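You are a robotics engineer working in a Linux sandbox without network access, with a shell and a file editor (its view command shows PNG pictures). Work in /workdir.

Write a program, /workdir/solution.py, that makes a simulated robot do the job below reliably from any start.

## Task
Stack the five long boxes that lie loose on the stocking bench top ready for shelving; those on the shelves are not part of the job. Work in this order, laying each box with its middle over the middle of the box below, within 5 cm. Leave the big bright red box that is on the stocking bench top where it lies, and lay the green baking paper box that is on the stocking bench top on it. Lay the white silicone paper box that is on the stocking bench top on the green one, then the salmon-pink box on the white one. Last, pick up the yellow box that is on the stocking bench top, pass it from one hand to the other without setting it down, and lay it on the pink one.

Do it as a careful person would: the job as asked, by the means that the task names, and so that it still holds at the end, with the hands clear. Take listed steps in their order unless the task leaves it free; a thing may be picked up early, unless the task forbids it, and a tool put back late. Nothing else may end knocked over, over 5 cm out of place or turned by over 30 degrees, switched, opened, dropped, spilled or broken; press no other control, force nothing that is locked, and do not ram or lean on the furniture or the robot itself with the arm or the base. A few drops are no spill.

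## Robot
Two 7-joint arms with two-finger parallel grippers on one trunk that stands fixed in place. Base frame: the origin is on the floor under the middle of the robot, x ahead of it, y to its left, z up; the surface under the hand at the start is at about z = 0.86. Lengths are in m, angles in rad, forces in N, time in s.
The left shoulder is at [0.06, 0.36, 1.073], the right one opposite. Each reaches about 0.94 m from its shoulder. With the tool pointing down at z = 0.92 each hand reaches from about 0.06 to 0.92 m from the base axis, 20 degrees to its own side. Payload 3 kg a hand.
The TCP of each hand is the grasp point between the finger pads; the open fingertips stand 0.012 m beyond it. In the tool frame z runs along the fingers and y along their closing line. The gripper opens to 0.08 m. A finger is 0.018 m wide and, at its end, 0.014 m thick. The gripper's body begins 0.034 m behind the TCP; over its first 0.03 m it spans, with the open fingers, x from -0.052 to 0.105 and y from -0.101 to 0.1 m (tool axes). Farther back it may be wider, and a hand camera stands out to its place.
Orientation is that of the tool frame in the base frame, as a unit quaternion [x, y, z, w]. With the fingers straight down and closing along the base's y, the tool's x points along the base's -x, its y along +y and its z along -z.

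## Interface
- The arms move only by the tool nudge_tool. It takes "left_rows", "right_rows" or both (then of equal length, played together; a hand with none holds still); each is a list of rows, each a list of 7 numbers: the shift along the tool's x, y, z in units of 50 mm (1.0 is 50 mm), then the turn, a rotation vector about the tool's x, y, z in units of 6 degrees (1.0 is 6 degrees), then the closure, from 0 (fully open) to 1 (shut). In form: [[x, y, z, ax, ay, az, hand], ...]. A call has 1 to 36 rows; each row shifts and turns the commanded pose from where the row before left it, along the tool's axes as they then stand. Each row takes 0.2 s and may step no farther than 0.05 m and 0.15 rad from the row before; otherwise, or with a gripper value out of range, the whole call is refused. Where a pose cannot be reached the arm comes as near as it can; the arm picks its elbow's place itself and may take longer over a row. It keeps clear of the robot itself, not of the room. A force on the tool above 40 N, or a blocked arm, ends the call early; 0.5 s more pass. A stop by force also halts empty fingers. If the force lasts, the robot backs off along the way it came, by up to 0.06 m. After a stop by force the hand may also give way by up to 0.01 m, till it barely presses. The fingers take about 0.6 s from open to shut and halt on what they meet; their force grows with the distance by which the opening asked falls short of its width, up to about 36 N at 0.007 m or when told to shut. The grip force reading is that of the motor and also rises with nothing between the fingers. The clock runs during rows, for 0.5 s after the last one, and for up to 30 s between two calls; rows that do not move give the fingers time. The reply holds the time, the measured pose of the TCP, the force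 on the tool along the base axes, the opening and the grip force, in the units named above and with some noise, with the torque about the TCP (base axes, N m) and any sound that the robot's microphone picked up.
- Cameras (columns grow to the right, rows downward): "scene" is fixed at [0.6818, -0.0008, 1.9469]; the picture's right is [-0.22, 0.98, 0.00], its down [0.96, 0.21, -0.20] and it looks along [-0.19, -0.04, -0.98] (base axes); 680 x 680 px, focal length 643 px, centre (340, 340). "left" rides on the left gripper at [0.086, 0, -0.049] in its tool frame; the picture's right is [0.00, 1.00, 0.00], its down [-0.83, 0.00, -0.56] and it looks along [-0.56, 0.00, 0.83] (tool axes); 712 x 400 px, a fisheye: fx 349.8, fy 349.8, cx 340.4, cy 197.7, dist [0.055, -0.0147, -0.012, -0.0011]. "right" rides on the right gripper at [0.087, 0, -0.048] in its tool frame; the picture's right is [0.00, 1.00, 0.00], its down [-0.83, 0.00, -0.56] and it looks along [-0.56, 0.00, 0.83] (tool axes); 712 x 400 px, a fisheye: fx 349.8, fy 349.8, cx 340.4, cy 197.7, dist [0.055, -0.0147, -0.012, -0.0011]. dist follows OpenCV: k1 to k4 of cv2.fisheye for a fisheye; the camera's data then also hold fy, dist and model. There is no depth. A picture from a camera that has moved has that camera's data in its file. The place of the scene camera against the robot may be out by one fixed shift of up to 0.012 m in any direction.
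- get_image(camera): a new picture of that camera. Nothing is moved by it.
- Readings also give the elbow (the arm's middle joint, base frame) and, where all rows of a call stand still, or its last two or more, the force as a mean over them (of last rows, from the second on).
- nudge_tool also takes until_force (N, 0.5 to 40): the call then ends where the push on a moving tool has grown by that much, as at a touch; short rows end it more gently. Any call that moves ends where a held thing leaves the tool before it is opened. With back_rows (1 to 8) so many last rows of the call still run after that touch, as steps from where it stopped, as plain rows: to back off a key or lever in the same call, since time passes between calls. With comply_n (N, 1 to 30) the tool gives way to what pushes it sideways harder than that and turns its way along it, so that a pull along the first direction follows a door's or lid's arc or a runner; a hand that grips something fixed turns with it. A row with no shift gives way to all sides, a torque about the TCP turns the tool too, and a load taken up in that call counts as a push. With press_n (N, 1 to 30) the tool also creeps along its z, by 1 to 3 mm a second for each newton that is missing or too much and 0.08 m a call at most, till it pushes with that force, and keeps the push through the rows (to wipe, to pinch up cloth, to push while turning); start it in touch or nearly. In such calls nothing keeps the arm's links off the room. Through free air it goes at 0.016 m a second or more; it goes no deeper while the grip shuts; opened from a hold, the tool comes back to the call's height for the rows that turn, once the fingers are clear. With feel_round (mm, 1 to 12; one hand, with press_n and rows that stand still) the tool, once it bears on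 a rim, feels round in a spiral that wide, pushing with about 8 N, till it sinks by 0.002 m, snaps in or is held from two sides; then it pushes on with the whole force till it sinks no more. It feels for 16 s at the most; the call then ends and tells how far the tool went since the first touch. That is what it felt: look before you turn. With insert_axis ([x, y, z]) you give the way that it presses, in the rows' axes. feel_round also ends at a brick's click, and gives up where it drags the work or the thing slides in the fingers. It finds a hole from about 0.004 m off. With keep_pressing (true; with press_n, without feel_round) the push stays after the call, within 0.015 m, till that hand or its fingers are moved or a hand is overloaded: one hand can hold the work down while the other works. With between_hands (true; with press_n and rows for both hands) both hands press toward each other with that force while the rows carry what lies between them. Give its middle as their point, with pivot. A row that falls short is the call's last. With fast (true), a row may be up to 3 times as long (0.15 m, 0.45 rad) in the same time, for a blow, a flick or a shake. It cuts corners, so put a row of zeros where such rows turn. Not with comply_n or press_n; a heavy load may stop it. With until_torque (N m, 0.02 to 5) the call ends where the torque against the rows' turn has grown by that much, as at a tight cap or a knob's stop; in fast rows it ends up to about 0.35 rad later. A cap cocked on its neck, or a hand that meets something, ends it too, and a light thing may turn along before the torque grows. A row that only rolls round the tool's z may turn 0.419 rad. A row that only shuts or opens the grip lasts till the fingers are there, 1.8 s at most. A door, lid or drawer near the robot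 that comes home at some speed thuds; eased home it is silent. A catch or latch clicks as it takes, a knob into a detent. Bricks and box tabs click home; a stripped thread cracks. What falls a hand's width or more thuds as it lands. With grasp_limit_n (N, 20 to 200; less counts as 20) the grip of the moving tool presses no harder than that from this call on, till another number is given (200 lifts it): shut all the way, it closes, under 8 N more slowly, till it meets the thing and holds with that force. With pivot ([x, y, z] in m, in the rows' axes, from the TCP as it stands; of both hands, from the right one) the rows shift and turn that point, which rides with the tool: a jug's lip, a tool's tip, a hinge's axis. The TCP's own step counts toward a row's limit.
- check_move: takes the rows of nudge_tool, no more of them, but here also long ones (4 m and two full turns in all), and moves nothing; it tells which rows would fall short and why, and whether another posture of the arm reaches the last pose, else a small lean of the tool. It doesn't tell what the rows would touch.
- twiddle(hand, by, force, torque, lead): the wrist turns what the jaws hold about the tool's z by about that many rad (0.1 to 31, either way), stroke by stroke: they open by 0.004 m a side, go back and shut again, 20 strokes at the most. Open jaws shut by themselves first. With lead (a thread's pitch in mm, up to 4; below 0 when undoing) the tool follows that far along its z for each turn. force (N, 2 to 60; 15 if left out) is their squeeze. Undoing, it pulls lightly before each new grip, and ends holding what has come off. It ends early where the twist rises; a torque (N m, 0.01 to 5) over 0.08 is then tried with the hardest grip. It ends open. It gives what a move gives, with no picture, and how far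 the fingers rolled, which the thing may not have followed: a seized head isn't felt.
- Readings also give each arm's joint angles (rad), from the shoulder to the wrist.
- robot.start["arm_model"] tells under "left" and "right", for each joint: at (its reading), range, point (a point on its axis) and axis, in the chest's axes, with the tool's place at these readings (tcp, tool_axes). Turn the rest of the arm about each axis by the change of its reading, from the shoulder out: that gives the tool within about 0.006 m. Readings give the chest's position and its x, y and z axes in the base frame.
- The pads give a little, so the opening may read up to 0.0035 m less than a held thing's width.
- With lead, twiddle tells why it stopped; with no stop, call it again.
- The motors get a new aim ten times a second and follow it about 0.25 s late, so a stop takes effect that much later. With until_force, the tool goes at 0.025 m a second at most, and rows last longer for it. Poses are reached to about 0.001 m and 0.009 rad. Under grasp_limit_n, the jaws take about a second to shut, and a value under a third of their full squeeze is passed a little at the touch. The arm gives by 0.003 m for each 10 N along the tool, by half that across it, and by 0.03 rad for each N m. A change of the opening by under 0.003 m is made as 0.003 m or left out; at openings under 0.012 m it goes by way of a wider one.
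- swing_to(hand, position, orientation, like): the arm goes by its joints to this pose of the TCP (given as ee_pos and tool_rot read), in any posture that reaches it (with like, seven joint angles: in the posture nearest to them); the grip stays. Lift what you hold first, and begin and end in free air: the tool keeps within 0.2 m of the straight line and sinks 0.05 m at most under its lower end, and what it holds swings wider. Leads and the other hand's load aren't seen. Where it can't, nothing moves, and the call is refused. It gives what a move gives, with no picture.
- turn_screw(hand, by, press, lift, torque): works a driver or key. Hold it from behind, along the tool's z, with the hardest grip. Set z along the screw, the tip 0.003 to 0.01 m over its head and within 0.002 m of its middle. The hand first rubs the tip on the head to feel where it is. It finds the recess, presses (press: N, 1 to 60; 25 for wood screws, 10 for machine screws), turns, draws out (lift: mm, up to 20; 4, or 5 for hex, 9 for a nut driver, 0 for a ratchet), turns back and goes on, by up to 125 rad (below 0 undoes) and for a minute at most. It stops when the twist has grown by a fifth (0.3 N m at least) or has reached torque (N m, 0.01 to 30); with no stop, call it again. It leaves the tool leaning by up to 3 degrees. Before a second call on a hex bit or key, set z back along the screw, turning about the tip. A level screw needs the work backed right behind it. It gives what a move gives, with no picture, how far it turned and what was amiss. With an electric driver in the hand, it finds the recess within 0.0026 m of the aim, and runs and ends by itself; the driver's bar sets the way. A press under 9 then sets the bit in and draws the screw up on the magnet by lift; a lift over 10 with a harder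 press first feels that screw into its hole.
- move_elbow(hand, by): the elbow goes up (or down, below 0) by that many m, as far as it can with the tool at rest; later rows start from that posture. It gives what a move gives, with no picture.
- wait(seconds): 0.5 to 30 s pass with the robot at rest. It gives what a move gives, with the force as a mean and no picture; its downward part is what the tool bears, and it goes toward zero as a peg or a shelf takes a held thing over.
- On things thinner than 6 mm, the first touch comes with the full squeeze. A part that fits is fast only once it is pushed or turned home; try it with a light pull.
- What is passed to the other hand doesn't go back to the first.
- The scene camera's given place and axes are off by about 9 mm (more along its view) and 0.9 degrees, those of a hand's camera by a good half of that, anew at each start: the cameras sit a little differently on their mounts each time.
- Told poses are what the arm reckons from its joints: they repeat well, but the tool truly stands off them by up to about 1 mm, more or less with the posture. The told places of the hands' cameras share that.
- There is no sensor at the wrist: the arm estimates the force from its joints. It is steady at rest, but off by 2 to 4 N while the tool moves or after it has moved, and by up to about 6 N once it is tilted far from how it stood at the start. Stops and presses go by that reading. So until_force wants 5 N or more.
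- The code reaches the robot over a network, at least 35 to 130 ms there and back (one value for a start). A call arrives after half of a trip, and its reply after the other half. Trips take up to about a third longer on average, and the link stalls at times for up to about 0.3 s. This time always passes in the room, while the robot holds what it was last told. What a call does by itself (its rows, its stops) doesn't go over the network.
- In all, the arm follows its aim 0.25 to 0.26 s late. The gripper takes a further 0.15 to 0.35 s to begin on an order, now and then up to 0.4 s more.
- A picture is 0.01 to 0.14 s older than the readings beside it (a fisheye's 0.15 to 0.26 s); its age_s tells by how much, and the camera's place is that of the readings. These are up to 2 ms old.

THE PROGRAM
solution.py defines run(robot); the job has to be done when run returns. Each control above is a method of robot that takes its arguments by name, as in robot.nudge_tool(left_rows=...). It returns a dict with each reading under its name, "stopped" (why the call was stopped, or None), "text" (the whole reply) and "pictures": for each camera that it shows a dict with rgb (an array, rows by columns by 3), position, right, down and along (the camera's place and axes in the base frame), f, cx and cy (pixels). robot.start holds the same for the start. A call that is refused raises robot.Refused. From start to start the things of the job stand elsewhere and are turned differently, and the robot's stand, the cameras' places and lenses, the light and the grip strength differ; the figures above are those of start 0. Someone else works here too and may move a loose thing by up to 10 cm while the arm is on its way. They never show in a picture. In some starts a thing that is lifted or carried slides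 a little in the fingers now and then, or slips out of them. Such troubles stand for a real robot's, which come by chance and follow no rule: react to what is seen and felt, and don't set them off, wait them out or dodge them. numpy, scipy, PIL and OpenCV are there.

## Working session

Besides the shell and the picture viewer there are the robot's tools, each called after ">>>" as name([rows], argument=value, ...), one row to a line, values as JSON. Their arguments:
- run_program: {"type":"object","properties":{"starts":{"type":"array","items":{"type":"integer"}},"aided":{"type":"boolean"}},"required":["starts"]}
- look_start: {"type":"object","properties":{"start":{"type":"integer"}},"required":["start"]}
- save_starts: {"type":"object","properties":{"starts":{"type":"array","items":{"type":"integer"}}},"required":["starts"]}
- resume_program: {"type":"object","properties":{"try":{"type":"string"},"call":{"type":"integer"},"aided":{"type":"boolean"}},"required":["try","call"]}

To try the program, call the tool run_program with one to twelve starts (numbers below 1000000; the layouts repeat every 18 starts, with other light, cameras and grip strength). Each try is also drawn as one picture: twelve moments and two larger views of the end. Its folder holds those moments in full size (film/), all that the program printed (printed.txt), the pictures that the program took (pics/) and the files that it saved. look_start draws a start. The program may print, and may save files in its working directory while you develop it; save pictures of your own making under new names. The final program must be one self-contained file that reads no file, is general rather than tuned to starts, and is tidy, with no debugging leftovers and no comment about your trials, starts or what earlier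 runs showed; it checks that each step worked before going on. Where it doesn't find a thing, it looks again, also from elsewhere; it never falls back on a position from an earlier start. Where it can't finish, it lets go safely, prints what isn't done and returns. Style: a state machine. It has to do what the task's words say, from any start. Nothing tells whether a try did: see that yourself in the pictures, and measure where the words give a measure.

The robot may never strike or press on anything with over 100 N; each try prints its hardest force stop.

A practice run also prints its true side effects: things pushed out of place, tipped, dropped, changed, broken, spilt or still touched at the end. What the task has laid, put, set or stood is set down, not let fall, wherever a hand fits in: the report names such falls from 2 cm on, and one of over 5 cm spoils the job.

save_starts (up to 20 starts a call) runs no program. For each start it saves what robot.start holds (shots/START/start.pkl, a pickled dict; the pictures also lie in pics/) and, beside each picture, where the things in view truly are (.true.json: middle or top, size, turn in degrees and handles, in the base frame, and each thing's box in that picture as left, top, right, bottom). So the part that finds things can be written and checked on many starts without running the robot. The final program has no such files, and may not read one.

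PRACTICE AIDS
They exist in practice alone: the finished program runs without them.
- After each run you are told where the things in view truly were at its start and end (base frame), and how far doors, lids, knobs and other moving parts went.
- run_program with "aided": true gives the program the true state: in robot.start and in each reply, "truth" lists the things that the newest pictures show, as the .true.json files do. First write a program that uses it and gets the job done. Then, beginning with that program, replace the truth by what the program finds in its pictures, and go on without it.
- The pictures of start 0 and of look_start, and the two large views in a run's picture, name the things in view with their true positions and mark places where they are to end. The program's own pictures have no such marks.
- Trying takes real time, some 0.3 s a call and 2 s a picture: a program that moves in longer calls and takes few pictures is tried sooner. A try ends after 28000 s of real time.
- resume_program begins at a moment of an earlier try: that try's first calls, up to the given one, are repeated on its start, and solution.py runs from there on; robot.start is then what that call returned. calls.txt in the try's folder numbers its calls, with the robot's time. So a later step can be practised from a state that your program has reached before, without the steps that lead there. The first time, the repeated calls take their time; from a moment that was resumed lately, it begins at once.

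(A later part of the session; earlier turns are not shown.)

View /workdir/dev/m0.png

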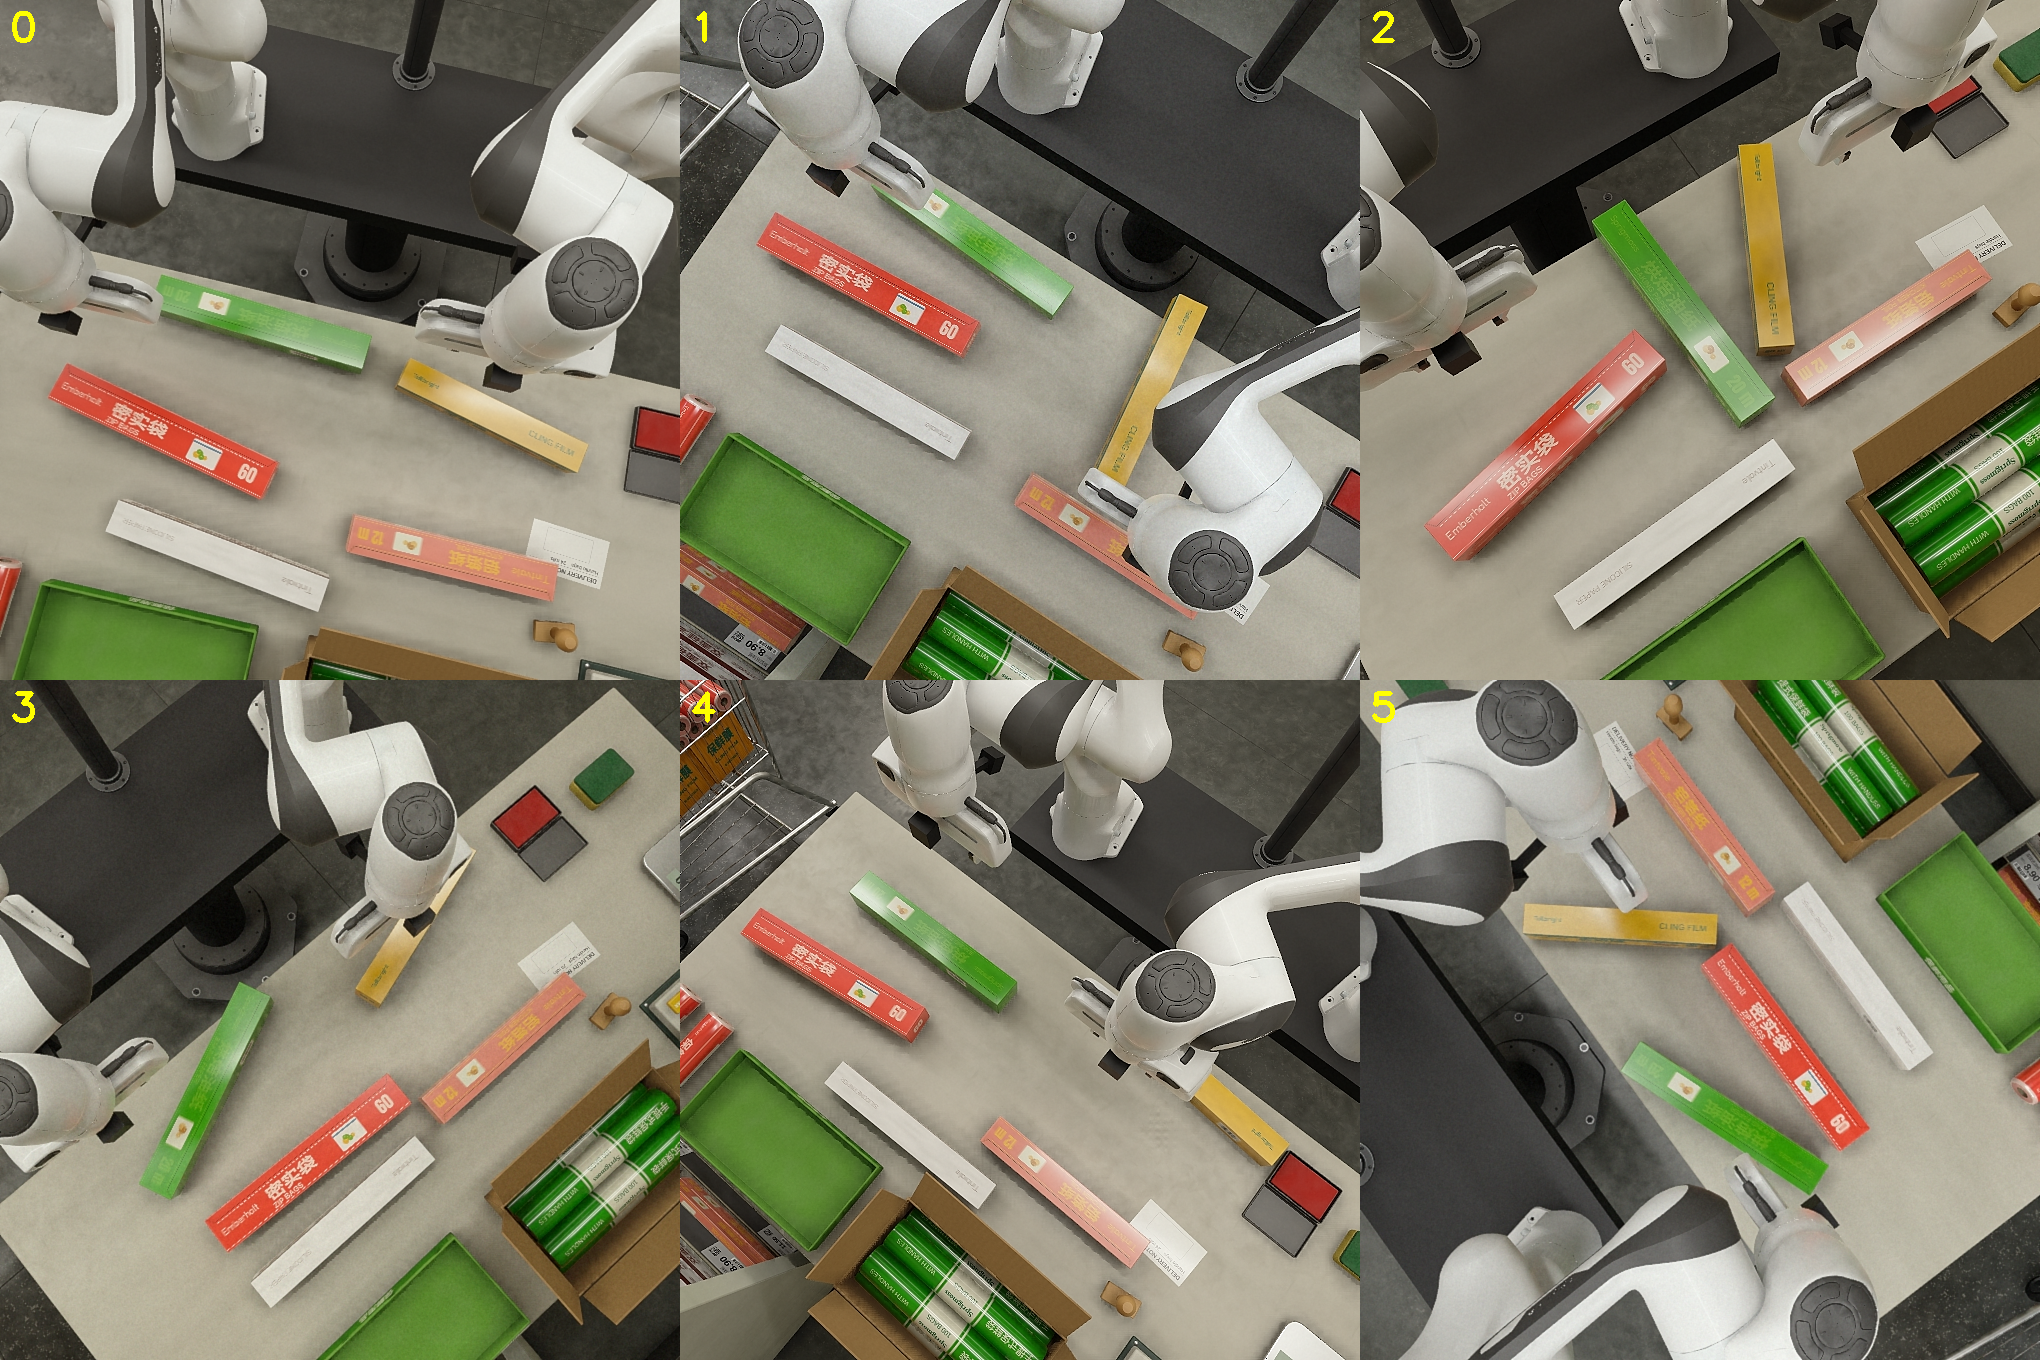

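View /workdir/dev/m1.png

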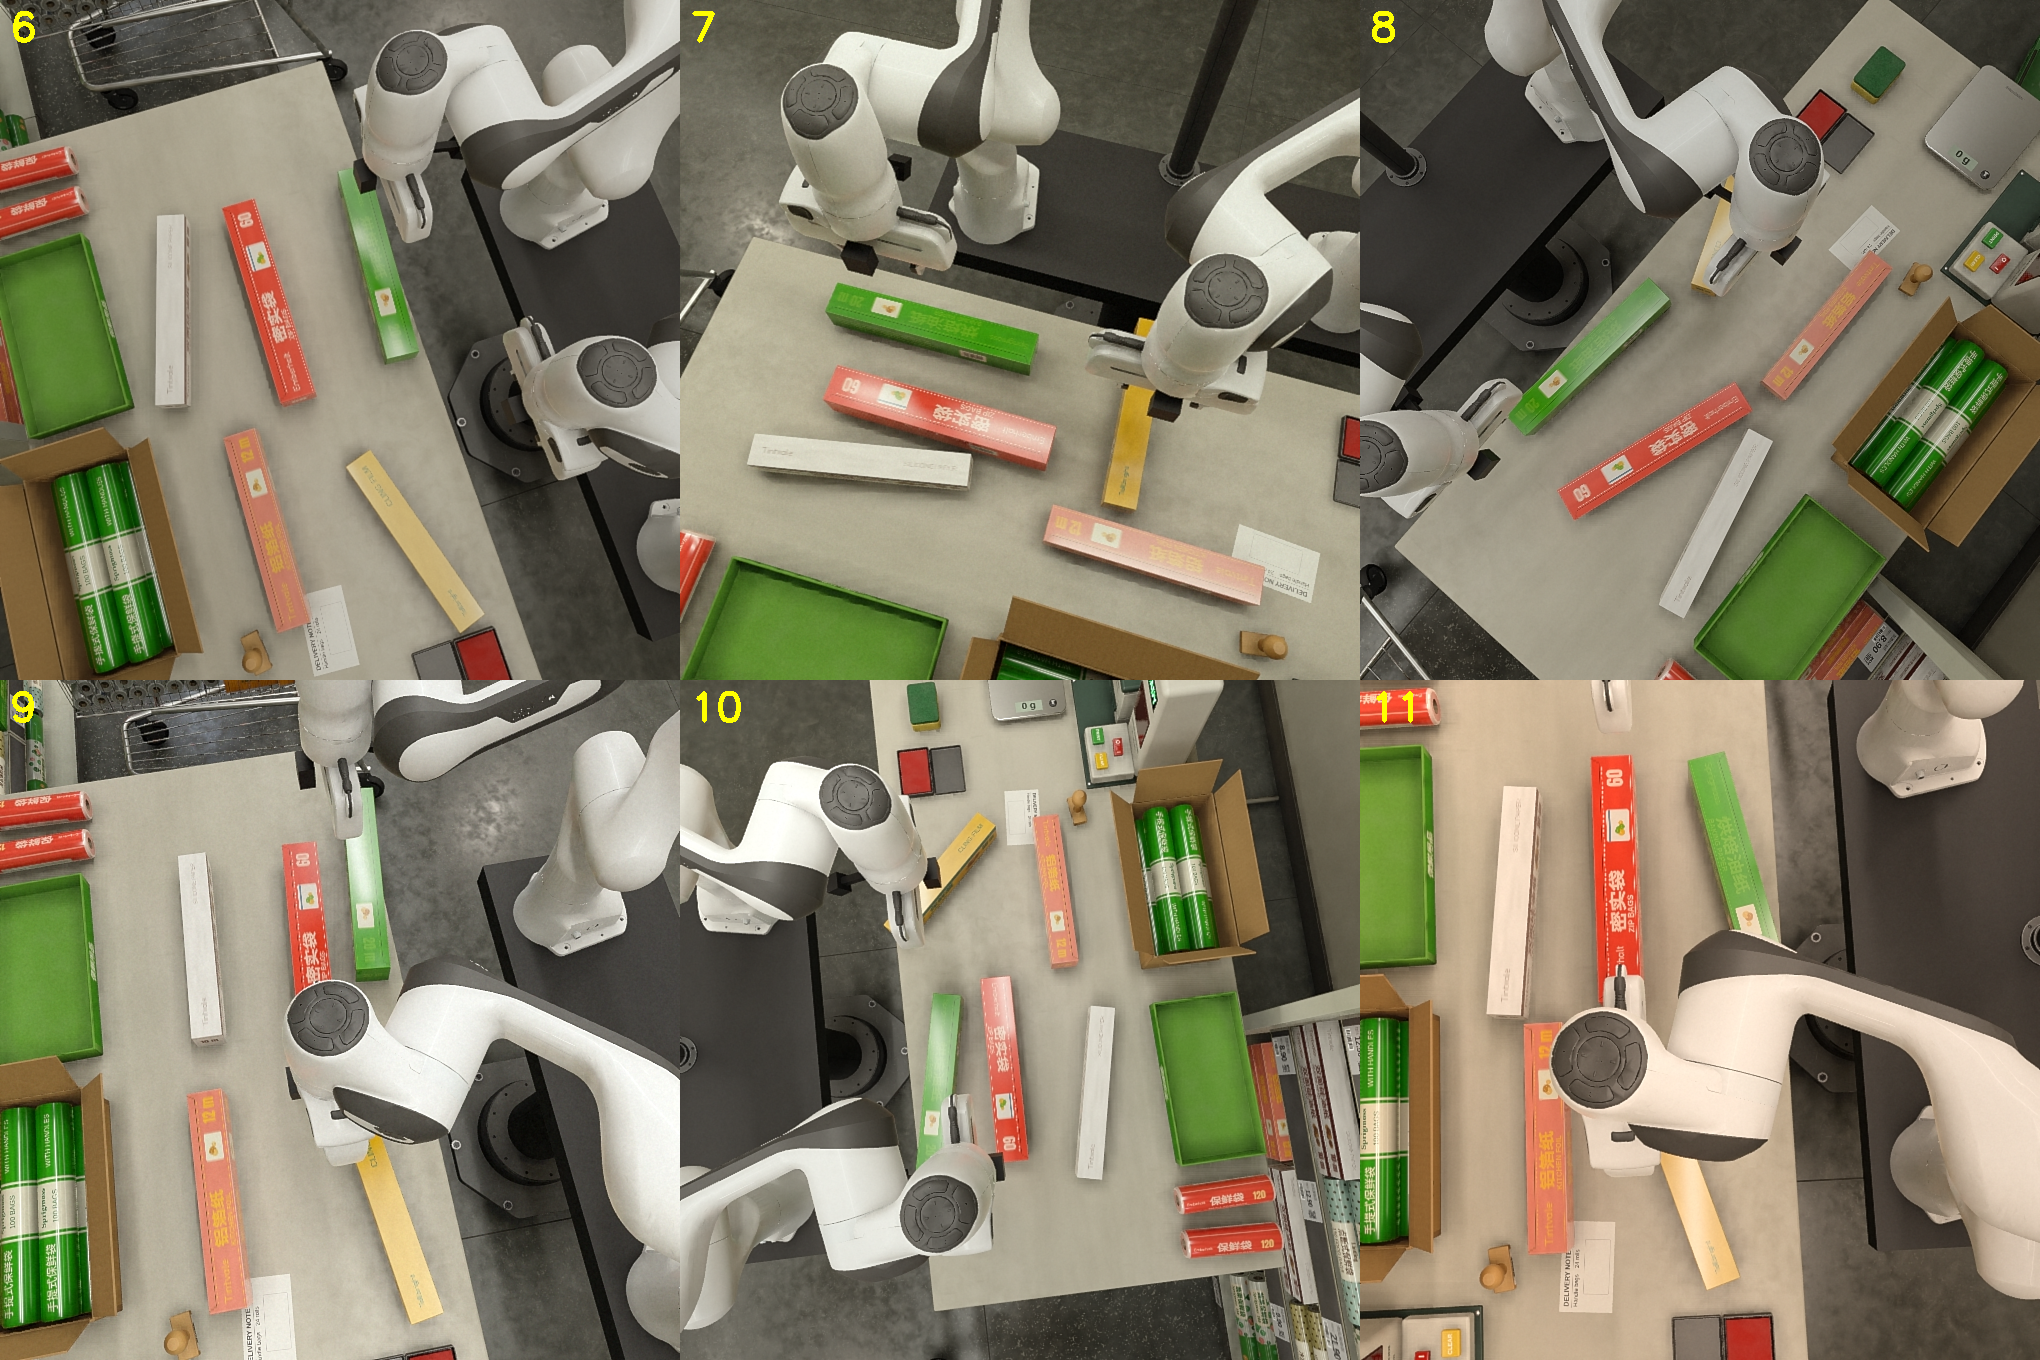

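View /workdir/dev/m2.png

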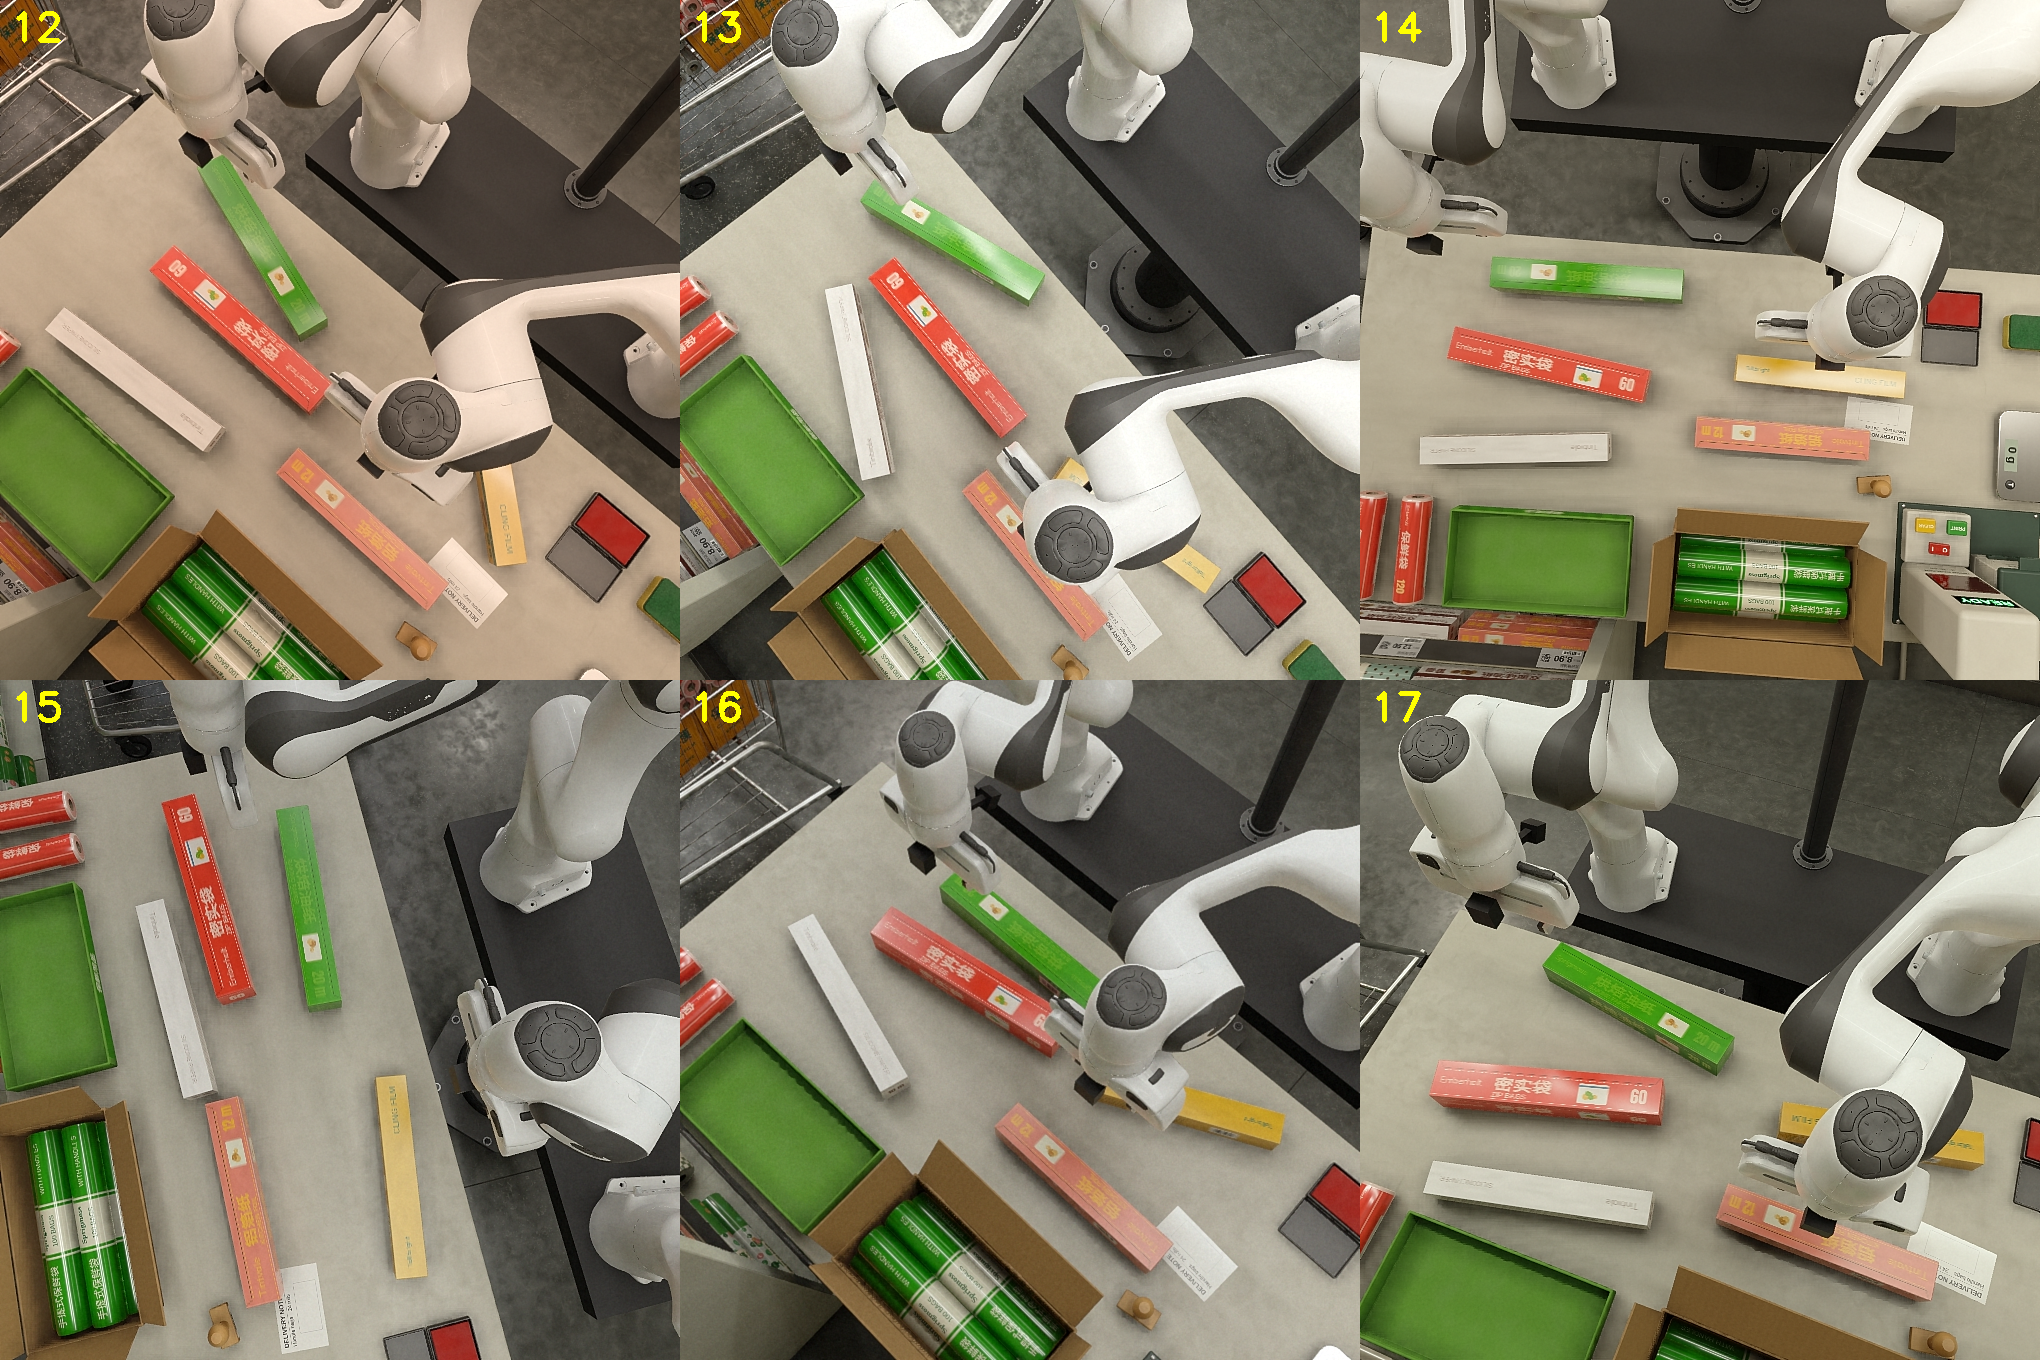

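```bash
cd /workdir; cat > dev/list.py <<'E'
import json,pickle,sys,glob
for s in sorted(int(p.split('/')[1]) for p in glob.glob('shots/*')):
    if len(sys.argv)>1 and s<int(sys.argv[1]): continue
    st=pickle.load(open(f'shots/{s}/start.pkl','rb'))
    th={}
    for c in ['scene','left','right']:
        for t in json.load(open(f'shots/{s}/pics/000_{c}.true.json'))['things']: th[t['name']]=t
    print(s,'L',st['left_ee_pos'],'R',st['right_ee_pos'],'cam',st['pictures']['scene']['position'],st['pictures']['scene']['f'],st['chest position'])
    for n in ['zip bag box','baking paper box','silicone paper box','kitchen foil box','cling film box']+[k for k in th if 'box' not in k]:
        t=th.get(n)
        if t: print('    ',n[:8],t['centre'],t.get('size'),t.get('yaw'),t.get('foot_top_z'),t.get('now'))
E
python3 dev/list.py
```

```text
0 L [0.4947, 0.1716, 1.1936] R [0.5392, -0.3229, 1.1518] cam [ 6.8180e-01 -8.0000e-04  1.9469e+00] 642.9 [-0.0001, 0.0001, 1.0728]
     zip bag  [0.67, -0.251, 0.891] [0.37, 0.062, 0.062] 78.0 [0.86, 0.922] None
     baking p [0.465, -0.147, 0.889] [0.36, 0.058, 0.058] -93.0 [0.86, 0.918] None
     silicone [0.832, -0.12, 0.885] [0.345, 0.05, 0.05] -97.0 [0.86, 0.91] None
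     kitchen  [0.755, 0.23, 0.888] [0.32, 0.055, 0.055] -90.0 [0.86, 0.915] None
     cling fi [0.525, 0.251, 0.885] [0.315, 0.05, 0.05] 77.0 [0.86, 0.91] None
     front ca [0.894, 0.205, 1.007] None None None 128.0
1 L [0.6335, 0.1579, 1.1097] R [0.4627, -0.3625, 1.1982] cam [ 0.5986 -0.0541  1.9759] 686.5 [-0.0002, -0.0, 1.073]
     zip bag  [0.566, -0.36, 0.891] [0.37, 0.062, 0.062] 94.0 [0.86, 0.922] None
     baking p [0.413, -0.263, 0.889] [0.36, 0.058, 0.058] -94.0 [0.86, 0.918] None
     silicone [0.709, -0.268, 0.885] [0.345, 0.05, 0.05] -87.0 [0.86, 0.91] None
     kitchen  [0.705, 0.18, 0.888] [0.32, 0.055, 0.055] -90.0 [0.86, 0.915] None
     cling fi [0.467, 0.108, 0.885] [0.315, 0.05, 0.05] 6.0 [0.86, 0.91] None
     front ca [0.844, 0.155, 1.007] None None None 128.0
     delivery [0.66, 0.37, 0.86] [0.127, 0.076, 0.0] -94.0 [0.86, 0.86] None
     rubber s [0.78, 0.365, 0.899] [0.062, 0.032, 0.078] -82.0 [0.86, 0.938] None
     handle b [0.981, 0.155, 0.935] [0.3, 0.052, 0.052] -90.0 [0.903, 0.966] None
     left car [0.955, 0.326, 1.011] None None None 108.0
     right ca [0.955, -0.019, 1.01] None None None 112.0
     open car [0.955, 0.155, 0.916] [0.322, 0.17, 0.112] -90.0 [0.86, 0.972] None
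     clear ke [0.843, 0.454, 0.901] None None None -0.0
2 L [0.5464, 0.2974, 1.1669] R [0.4928, -0.2036, 1.1342] cam [ 0.8078 -0.089   1.8802] 723.7 [-0.0, -0.0001, 1.0728]
     zip bag  [0.591, -0.198, 0.891] [0.37, 0.062, 0.062] 102.0 [0.86, 0.922] None
     baking p [0.528, 0.048, 0.889] [0.36, 0.058, 0.058] 3.0 [0.86, 0.918] None
     silicone [0.78, -0.118, 0.885] [0.345, 0.05, 0.05] -88.0 [0.86, 0.91] None
     kitchen  [0.705, 0.28, 0.888] [0.32, 0.055, 0.055] -90.0 [0.86, 0.915] None
     cling fi [0.509, 0.205, 0.885] [0.315, 0.05, 0.05] -29.0 [0.86, 0.91] None
     front ca [0.844, 0.255, 1.007] None None None 128.0
     delivery [0.66, 0.47, 0.86] [0.127, 0.076, 0.0] -94.0 [0.86, 0.86] None
     rubber s [0.78, 0.465, 0.899] [0.062, 0.032, 0.078] -82.0 [0.86, 0.938] None
     ink pad [0.47, 0.6, 0.868] [0.11, 0.144, 0.016] -90.0 [0.86, 0.876] None
     handle b [0.929, 0.257, 0.935] [0.3, 0.052, 0.052] -90.0 [0.909, 0.961] None
3 L [0.4989, 0.1404, 1.1041] R [0.4507, -0.3093, 1.1122] cam [ 0.6563 -0.094   1.9407] 633.1 [0.0001, -0.0001, 1.0729]
     zip bag  [0.684, -0.181, 0.891] [0.37, 0.062, 0.062] 88.0 [0.86, 0.922] None
     baking p [0.487, -0.232, 0.889] [0.36, 0.058, 0.058] -66.0 [0.86, 0.918] None
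     silicone [0.79, -0.2, 0.885] [0.345, 0.05, 0.05] -90.0 [0.86, 0.91] None
     kitchen  [0.755, 0.18, 0.888] [0.32, 0.055, 0.055] -90.0 [0.86, 0.915] None
     cling fi [0.499, 0.217, 0.885] [0.315, 0.05, 0.05] 107.0 [0.86, 0.91] None
     delivery [0.71, 0.37, 0.86] [0.127, 0.076, 0.0] -94.0 [0.86, 0.86] None
     front ca [0.894, 0.155, 1.007] None None None 128.0
     ink pad [0.52, 0.5, 0.868] [0.11, 0.144, 0.016] -90.0 [0.86, 0.876] None
4 L [0.5141, 0.017, 1.1542] R [0.4367, -0.3611, 1.202] cam [0.7373 0.0088 1.9879] 615.0 [-0.0, 0.0, 1.073]
     zip bag  [0.672, -0.485, 0.891] [0.37, 0.062, 0.062] 98.0 [0.86, 0.922] None
     baking p [0.506, -0.39, 0.889] [0.36, 0.058, 0.058] -89.0 [0.86, 0.918] None
     silicone [0.8, -0.183, 0.885] [0.345, 0.05, 0.05] -88.0 [0.86, 0.91] None
     kitchen  [0.705, 0.08, 0.888] [0.32, 0.055, 0.055] -90.0 [0.86, 0.915] None
     cling fi [0.413, 0.172, 0.885] [0.315, 0.05, 0.05] -95.0 [0.86, 0.91] None
     front ca [0.844, 0.055, 1.007] None None None 128.0
     delivery [0.66, 0.27, 0.86] [0.127, 0.076, 0.0] -94.0 [0.86, 0.86] None
     rubber s [0.78, 0.265, 0.899] [0.062, 0.032, 0.078] -82.0 [0.86, 0.938] None
5 L [0.5162, 0.0564, 1.1939] R [0.4341, -0.4361, 1.1607] cam [ 0.4687 -0.2091  1.918 ] 627.0 [0.0, 0.0, 1.0729]
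     zip bag  [0.593, -0.29, 0.891] [0.37, 0.062, 0.062] -90.0 [0.86, 0.922] None
     baking p [0.447, -0.324, 0.889] [0.36, 0.058, 0.058] 110.0 [0.86, 0.918] None
     silicone [0.759, -0.269, 0.885] [0.345, 0.05, 0.05] 89.0 [0.86, 0.91] None
     kitchen  [0.705, 0.08, 0.888] [0.32, 0.055, 0.055] -90.0 [0.86, 0.915] None
     cling fi [0.498, 0.028, 0.885] [0.315, 0.05, 0.05] -40.0 [0.86, 0.91] None
     front ca [0.844, 0.055, 1.007] None None None 128.0
     delivery [0.66, 0.27, 0.86] [0.127, 0.076, 0.0] -94.0 [0.86, 0.86] None
6 L [0.3345, 0.0303, 1.1158] R [0.4243, -0.3193, 1.153] cam [0.6211 0.0463 2.0177] 642.4 [-0.0001, 0.0001, 1.0729]
     zip bag  [0.643, -0.29, 0.891] [0.37, 0.062, 0.062] -90.0 [0.86, 0.922] None
     baking p [0.437, -0.3, 0.889] [0.36, 0.058, 0.058] 86.0 [0.86, 0.918] None
     silicone [0.81, -0.329, 0.885] [0.345, 0.05, 0.05] -105.0 [0.86, 0.91] None
     kitchen  [0.755, 0.08, 0.888] [0.32, 0.055, 0.055] -90.0 [0.86, 0.915] None
     cling fi [0.531, 0.171, 0.885] [0.315, 0.05, 0.05] -73.0 [0.86, 0.91] None
7 L [0.4848, 0.0127, 1.1297] R [0.4239, -0.3742, 1.1776] cam [ 0.7635 -0.0926  1.9133] 644.6 [0.0001, 0.0001, 1.073]
     zip bag  [0.543, -0.29, 0.891] [0.37, 0.062, 0.062] -90.0 [0.86, 0.922] None
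     baking p [0.397, -0.354, 0.889] [0.36, 0.058, 0.058] -89.0 [0.86, 0.918] None
     silicone [0.645, -0.387, 0.885] [0.345, 0.05, 0.05] 101.0 [0.86, 0.91] None
     kitchen  [0.655, 0.08, 0.888] [0.32, 0.055, 0.055] -90.0 [0.86, 0.915] None
     cling fi [0.444, 0.012, 0.885] [0.315, 0.05, 0.05] -178.0 [0.86, 0.91] None
     front ca [0.794, 0.055, 1.007] None None None 128.0
     delivery [0.61, 0.27, 0.86] [0.127, 0.076, 0.0] -94.0 [0.86, 0.86] None
     rubber s [0.73, 0.265, 0.899] [0.062, 0.032, 0.078] -82.0 [0.86, 0.938] None
     handle b [0.879, 0.057, 0.935] [0.3, 0.052, 0.052] -90.0 [0.909, 0.961] None
8 L [0.5846, 0.2367, 1.1793] R [0.4592, -0.2305, 1.135] cam [0.6829 0.0082 1.9994] 582.4 [0.0, 0.0, 1.0729]
     zip bag  [0.659, -0.098, 0.891] [0.37, 0.062, 0.062] -109.0 [0.86, 0.922] None
     baking p [0.454, -0.048, 0.889] [0.36, 0.058, 0.058] -96.0 [0.86, 0.918] None
     silicone [0.824, -0.125, 0.885] [0.345, 0.05, 0.05] 102.0 [0.86, 0.91] None
     kitchen  [0.755, 0.28, 0.888] [0.32, 0.055, 0.055] -90.0 [0.86, 0.915] None
     cling fi [0.477, 0.332, 0.885] [0.315, 0.05, 0.05] -69.0 [0.86, 0.91] None
     front ca [0.894, 0.255, 1.007] None None None 128.0
     delivery [0.71, 0.47, 0.86] [0.127, 0.076, 0.0] -94.0 [0.86, 0.86] None
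     rubber s [0.83, 0.465, 0.899] [0.062, 0.032, 0.078] -82.0 [0.86, 0.938] None
9 L [0.5582, -0.01, 1.1009] R [0.4817, -0.4149, 1.1366] cam [0.5828 0.1613 1.8978] 625.9 [0.0, -0.0001, 1.0732]
     zip bag  [0.551, -0.31, 0.891] [0.37, 0.062, 0.062] -94.0 [0.86, 0.922] None
     baking p [0.434, -0.414, 0.889] [0.36, 0.058, 0.058] 84.0 [0.86, 0.918] None
     silicone [0.736, -0.342, 0.885] [0.345, 0.05, 0.05] -92.0 [0.86, 0.91] None
     kitchen  [0.755, 0.08, 0.888] [0.32, 0.055, 0.055] -90.0 [0.86, 0.915] None
     cling fi [0.504, 0.144, 0.885] [0.315, 0.05, 0.05] -82.0 [0.86, 0.91] None
     front ca [0.894, 0.055, 1.007] None None None 128.0
     delivery [0.71, 0.27, 0.86] [0.127, 0.076, 0.0] -94.0 [0.86, 0.86] None
     rubber s [0.83, 0.265, 0.899] [0.062, 0.032, 0.078] -82.0 [0.86, 0.938] None
10 L [0.5041, 0.1541, 1.1854] R [0.5476, -0.2657, 1.1982] cam [ 0.6519 -0.1441  1.9758] 524.3 [0.0001, 0.0001, 1.0728]
     zip bag  [0.603, -0.129, 0.891] [0.37, 0.062, 0.062] -91.0 [0.86, 0.922] None
     baking p [0.469, -0.142, 0.889] [0.36, 0.058, 0.058] -102.0 [0.86, 0.918] None
     silicone [0.782, -0.199, 0.885] [0.345, 0.05, 0.05] 78.0 [0.86, 0.91] None
     kitchen  [0.755, 0.23, 0.888] [0.32, 0.055, 0.055] -90.0 [0.86, 0.915] None
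     cling fi [0.518, 0.291, 0.885] [0.315, 0.05, 0.05] 45.0 [0.86, 0.91] None
     front ca [0.894, 0.205, 1.007] None None None 128.0
11 L [0.5066, 0.2171, 1.1563] R [0.5076, -0.2456, 1.177] cam [0.4462 0.2461 1.9557] 729.2 [0.0002, -0.0001, 1.0728]
     zip bag  [0.543, -0.09, 0.891] [0.37, 0.062, 0.062] -90.0 [0.86, 0.922] None
     baking p [0.364, -0.094, 0.889] [0.36, 0.058, 0.058] 102.0 [0.86, 0.918] None
     silicone [0.697, -0.067, 0.885] [0.345, 0.05, 0.05] -95.0 [0.86, 0.91] None
     kitchen  [0.655, 0.28, 0.888] [0.32, 0.055, 0.055] -90.0 [0.86, 0.915] None
     cling fi [0.464, 0.343, 0.885] [0.315, 0.05, 0.05] -72.0 [0.86, 0.91] None
     front ca [0.794, 0.255, 1.007] None None None 128.0
     delivery [0.61, 0.47, 0.86] [0.127, 0.076, 0.0] -94.0 [0.86, 0.86] None
     rubber s [0.73, 0.465, 0.899] [0.062, 0.032, 0.078] -82.0 [0.86, 0.938] None
     handle b [0.852, 0.257, 0.89] [0.3, 0.052, 0.052] -90.0 [0.853, 0.927] None
     right ca [0.905, 0.081, 1.01] None None None 112.0
12 L [0.5434, 0.019, 1.1452] R [0.3945, -0.4076, 1.167] cam [ 0.6391 -0.003   1.9895] 643.4 [-0.0, 0.0001, 1.073]
     zip bag  [0.543, -0.29, 0.891] [0.37, 0.062, 0.062] -90.0 [0.86, 0.922] None
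     baking p [0.407, -0.368, 0.889] [0.36, 0.058, 0.058] 73.0 [0.86, 0.918] None
     silicone [0.726, -0.367, 0.885] [0.345, 0.05, 0.05] -85.0 [0.86, 0.91] None
     kitchen  [0.655, 0.08, 0.888] [0.32, 0.055, 0.055] -90.0 [0.86, 0.915] None
     cling fi [0.434, 0.182, 0.885] [0.315, 0.05, 0.05] 48.0 [0.86, 0.91] None
     front ca [0.794, 0.055, 1.007] None None None 128.0
     delivery [0.61, 0.27, 0.86] [0.127, 0.076, 0.0] -94.0 [0.86, 0.86] None
     handle b [0.931, 0.055, 0.935] [0.3, 0.052, 0.052] -90.0 [0.903, 0.966] None
     rubber s [0.73, 0.265, 0.899] [0.062, 0.032, 0.078] -82.0 [0.86, 0.938] None
     right ca [0.905, -0.119, 1.01] None None None 112.0
     left car [0.905, 0.226, 1.011] None None None 108.0
     open car [0.905, 0.055, 0.916] [0.322, 0.17, 0.112] -90.0 [0.86, 0.972] None
13 L [0.6707, 0.1593, 1.1317] R [0.5557, -0.3751, 1.1593] cam [0.6568 0.0398 1.9736] 606.1 [0.0001, 0.0001, 1.073]
     zip bag  [0.643, -0.14, 0.891] [0.37, 0.062, 0.062] -90.0 [0.86, 0.922] None
     baking p [0.51, -0.288, 0.889] [0.36, 0.058, 0.058] -71.0 [0.86, 0.918] None
     silicone [0.802, -0.197, 0.885] [0.345, 0.05, 0.05] -117.0 [0.86, 0.91] None
     kitchen  [0.755, 0.23, 0.888] [0.32, 0.055, 0.055] -90.0 [0.86, 0.915] None
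     cling fi [0.59, 0.307, 0.885] [0.315, 0.05, 0.05] -76.0 [0.86, 0.91] None
     front ca [0.894, 0.205, 1.007] None None None 128.0
     handle b [1.005, 0.205, 0.89] [0.3, 0.052, 0.052] -90.0 [0.854, 0.925] None
     right ca [1.005, 0.031, 1.01] None None None 112.0
     delivery [0.71, 0.42, 0.86] [0.127, 0.076, 0.0] -94.0 [0.86, 0.86] None
     rubber s [0.83, 0.415, 0.899] [0.062, 0.032, 0.078] -82.0 [0.86, 0.938] None
     open car [1.005, 0.205, 0.916] [0.322, 0.17, 0.112] -90.0 [0.86, 0.972] None
     left car [1.005, 0.376, 1.011] None None None 108.0
     back car [1.1, 0.205, 1.016] None None None 102.0
14 L [0.6348, 0.1411, 1.1588] R [0.5176, -0.4148, 1.1596] cam [ 0.7281 -0.0325  2.0209] 592.8 [0.0001, -0.0, 1.0732]
     zip bag  [0.702, -0.31, 0.891] [0.37, 0.062, 0.062] 82.0 [0.86, 0.922] None
     baking p [0.536, -0.255, 0.889] [0.36, 0.058, 0.058] -89.0 [0.86, 0.918] None
     silicone [0.862, -0.361, 0.885] [0.345, 0.05, 0.05] -84.0 [0.86, 0.91] None
     kitchen  [0.805, 0.13, 0.888] [0.32, 0.055, 0.055] -90.0 [0.86, 0.915] None
     cling fi [0.685, 0.194, 0.885] [0.315, 0.05, 0.05] 88.0 [0.86, 0.91] None
     front ca [0.944, 0.105, 1.007] None None None 128.0
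     delivery [0.76, 0.32, 0.86] [0.127, 0.076, 0.0] -94.0 [0.86, 0.86] None
     rubber s [0.88, 0.315, 0.899] [0.062, 0.032, 0.078] -82.0 [0.86, 0.938] None
     ink pad [0.57, 0.45, 0.868] [0.11, 0.144, 0.016] -90.0 [0.86, 0.876] None
15 L [0.3333, 0.0429, 1.1372] R [0.5565, -0.4205, 1.1797] cam [0.5255 0.0821 1.9453] 636.8 [0.0, -0.0001, 1.073]
     zip bag  [0.658, -0.383, 0.891] [0.37, 0.062, 0.062] -86.0 [0.86, 0.922] None
     baking p [0.491, -0.325, 0.889] [0.36, 0.058, 0.058] 86.0 [0.86, 0.918] None
     silicone [0.749, -0.221, 0.885] [0.345, 0.05, 0.05] 93.0 [0.86, 0.91] None
     kitchen  [0.705, 0.13, 0.888] [0.32, 0.055, 0.055] -90.0 [0.86, 0.915] None
     cling fi [0.451, 0.153, 0.885] [0.315, 0.05, 0.05] -99.0 [0.86, 0.91] None
16 L [0.5735, 0.1816, 1.1571] R [0.4748, -0.217, 1.128] cam [0.8844 0.3198 2.2501] 870.9 [0.0, -0.0, 1.0732]
     zip bag  [0.524, -0.139, 0.891] [0.37, 0.062, 0.062] 99.0 [0.86, 0.922] None
     baking p [0.41, -0.116, 0.889] [0.36, 0.058, 0.058] -90.0 [0.86, 0.918] None
     silicone [0.694, -0.262, 0.885] [0.345, 0.05, 0.05] 74.0 [0.86, 0.91] None
     kitchen  [0.655, 0.23, 0.888] [0.32, 0.055, 0.055] -90.0 [0.86, 0.915] None
     cling fi [0.445, 0.262, 0.885] [0.315, 0.05, 0.05] -63.0 [0.86, 0.91] None
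     front ca [0.794, 0.205, 1.007] None None None 128.0
     handle b [0.905, 0.205, 0.89] [0.3, 0.052, 0.052] -90.0 [0.854, 0.925] None
     delivery [0.61, 0.42, 0.86] [0.127, 0.076, 0.0] -94.0 [0.86, 0.86] None
     rubber s [0.73, 0.415, 0.899] [0.062, 0.032, 0.078] -82.0 [0.86, 0.938] None
     right ca [0.905, 0.031, 1.01] None None None 112.0
     left car [0.905, 0.376, 1.011] None None None 108.0
     open car [0.905, 0.205, 0.916] [0.322, 0.17, 0.112] -90.0 [0.86, 0.972] None
     back car [1.0, 0.205, 1.016] None None None 102.0
17 L [0.6405, 0.1834, 1.1133] R [0.4369, -0.3151, 1.1663] cam [0.8228 0.1038 1.9094] 633.4 [-0.0002, -0.0, 1.073]
     zip bag  [0.587, -0.253, 0.891] [0.37, 0.062, 0.062] 105.0 [0.86, 0.922] None
     baking p [0.392, -0.181, 0.889] [0.36, 0.058, 0.058] 79.0 [0.86, 0.918] None
     silicone [0.74, -0.195, 0.885] [0.345, 0.05, 0.05] -78.0 [0.86, 0.91] None
     kitchen  [0.655, 0.23, 0.888] [0.32, 0.055, 0.055] -90.0 [0.86, 0.915] None
     cling fi [0.469, 0.269, 0.885] [0.315, 0.05, 0.05] -79.0 [0.86, 0.91] None
     front ca [0.794, 0.205, 1.007] None None None 128.0
     handle b [0.931, 0.205, 0.935] [0.3, 0.052, 0.052] -90.0 [0.903, 0.966] None
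     right ca [0.905, 0.031, 1.01] None None None 112.0
     rubber s [0.73, 0.415, 0.899] [0.062, 0.032, 0.078] -82.0 [0.86, 0.938] None
     open car [0.905, 0.205, 0.916] [0.322, 0.17, 0.112] -90.0 [0.86, 0.972] None
     left car [0.905, 0.376, 1.011] None None None 108.0
     delivery [0.61, 0.42, 0.86] [0.127, 0.076, 0.0] -94.0 [0.86, 0.86] None
     back car [1.0, 0.205, 1.016] None None None 102.0
     clear ke [0.793, 0.504, 0.901] None None None -0.0
```

```bash
cd /workdir; cat > dev/base.py <<'E'
import numpy as np, pickle
from scipy.spatial.transform import Rotation as Rot

def pose(r, h):
    return np.array(r[h+'_ee_pos']), Rot.from_quat(r[h+'_tool_rot']).as_matrix()
def down(yaw, tilt=0.0):
    x=np.array([np.cos(yaw),np.sin(yaw),0]); z=np.array([0,0,-1.0])
    return np.column_stack([x,np.cross(z,x),z])@Rot.from_rotvec([0,tilt,0]).as_matrix()
def rows(p0,R0,p1,R1,g,step=0.04,turn=0.13,n=None):
    w=Rot.from_matrix(R0.T@R1).as_rotvec()
    n=n or max(1,int(np.ceil(max(np.linalg.norm(p1-p0)/step,np.linalg.norm(w)/turn))))
    out=[];R=R0
    for i in range(n):
        out.append([float(v) for v in [*(R.T@(p1-p0)/n/0.05),*(w/n/np.radians(6)),g]])
        R=R@Rot.from_rotvec(w/n).as_matrix()
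    return out
class Bot:
    def __init__(s,robot):
        s.robot=robot; s.r=robot.start; s.g={'left':0.,'right':0.}; s.truth={}; s.note(s.r)
    def note(s,r):
        if 'left_ee_pos' in r: s.r=r
        t=r.get('truth')
        if t:
            for x in (t if isinstance(t,list) else t.get('things',[])): s.truth[x['name']]=x
        return r
    def move(s,h,p,R,step=0.04,**kw):
        p0,R0=pose(s.r,h)
        rr=rows(p0,R0,np.array(p,float),R,s.g[h],step)
        for i in range(0,len(rr),36):
            r=s.note(s.robot.nudge_tool(**{h+'_rows':rr[i:i+36]},**kw))
        p1,R1=pose(r,h)
        print('move',h,np.round(p,3),'err',np.round((p1-p)*1000,1),round(np.degrees(Rot.from_matrix(R1.T@R).magnitude()),2),r['stopped'],'F',r[h+'_contact_force'],'T',r[h+'_ft_torque'],'w',r[h+'_gripper_width'],r[h+'_grasp_force'],'q',r[h+'_joint angles'],'t',r['t'])
        return r
    def grip(s,h,g,**kw):
        s.g[h]=g
        r=s.note(s.robot.nudge_tool(**{h+'_rows':[[0,0,0,0,0,0,g]]*3},**kw))
        print('grip',h,g,r[h+'_ee_pos'],'w',r[h+'_gripper_width'],r[h+'_grasp_force'],'F',r[h+'_contact_force'],'t',r['t'])
        return r
    def weigh(s,h):
        r=s.note(s.robot.wait(seconds=1)); print('weigh',h,r[h+'_contact_force'],r[h+'_ft_torque'],r[h+'_gripper_width'],r[h+'_grasp_force']); return r
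    def look(s,c):
        return s.note(s.robot.get_image(camera=c))
E
cat dev/base.py > solution.py; cat >> solution.py <<'E'
def run(robot):
    b=Bot(robot)
    print(type(robot.start['truth']), list(b.truth))
    print([k for k in dir(robot) if not k.startswith('_')])
    r=robot.check_move(right_rows=[[-10,0,0,0,0,0,0]]); print(r)
    r=robot.check_move(right_rows=[[-1,0,0,0,0,0,0]]); print(r)
    g=b.truth['baking paper box']; c=np.array(g['centre']); yaw=np.radians(g['yaw'])
    if np.sin(yaw)>0: yaw+=np.pi
    R=down(yaw)
    r=b.move('right',c+[0,0,0.25]+0.1*R[:,0],R); print(r['text'], list(r['pictures']))
    r=b.look('right'); print(r['text'], list(r), list(r['pictures']))
    b.move('right',c+[0,0,0.12],R); b.look('right')
    b.move('right',c+[0,0,0.005],R); b.weigh('right')
    b.grip('right',1.0,grasp_limit_n=20); b.weigh('right'); b.look('right')
    b.move('right',c+[0,0,0.10],R); b.weigh('right'); b.look('right')
    t=b.truth['zip bag box']; c=np.array(t['centre']); yaw=np.radians(t['yaw'])
    if np.sin(yaw)>0: yaw+=np.pi
    R=down(yaw)
    b.move('right',c+[0,0,0.09],R); b.weigh('right'); b.look('right')
    r=b.move('right',c+[0,0,0.055],R,until_force=6); print(r['text']); b.weigh('right')
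    b.grip('right',0); b.move('right',c+[0,0,0.25],R); b.look('right'); b.look('scene')
    # yellow, off centre
    t=b.truth['cling film box']; c=np.array(t['centre']); yaw=np.radians(t['yaw'])
    if np.sin(yaw)<0: yaw+=np.pi
    R=down(yaw); c=c+0.07*R[:,0]
    b.move('left',c+[0,0,0.12],R); b.move('left',c+[0,0,0.0],R); b.weigh('left')
    b.grip('left',1.0,grasp_limit_n=20); b.look('left')
    b.move('left',c+[0,0,0.08],R); b.weigh('left'); b.look('left'); print(b.truth['cling film box'])
    robot.wait(seconds=10); b.look('left'); print(b.truth['cling film box'])
    b.move('left',c+[0,0,0.0],R); b.grip('left',0); b.move('left',c+[0,0,0.2],R)
E
```

```text
(no output)
```

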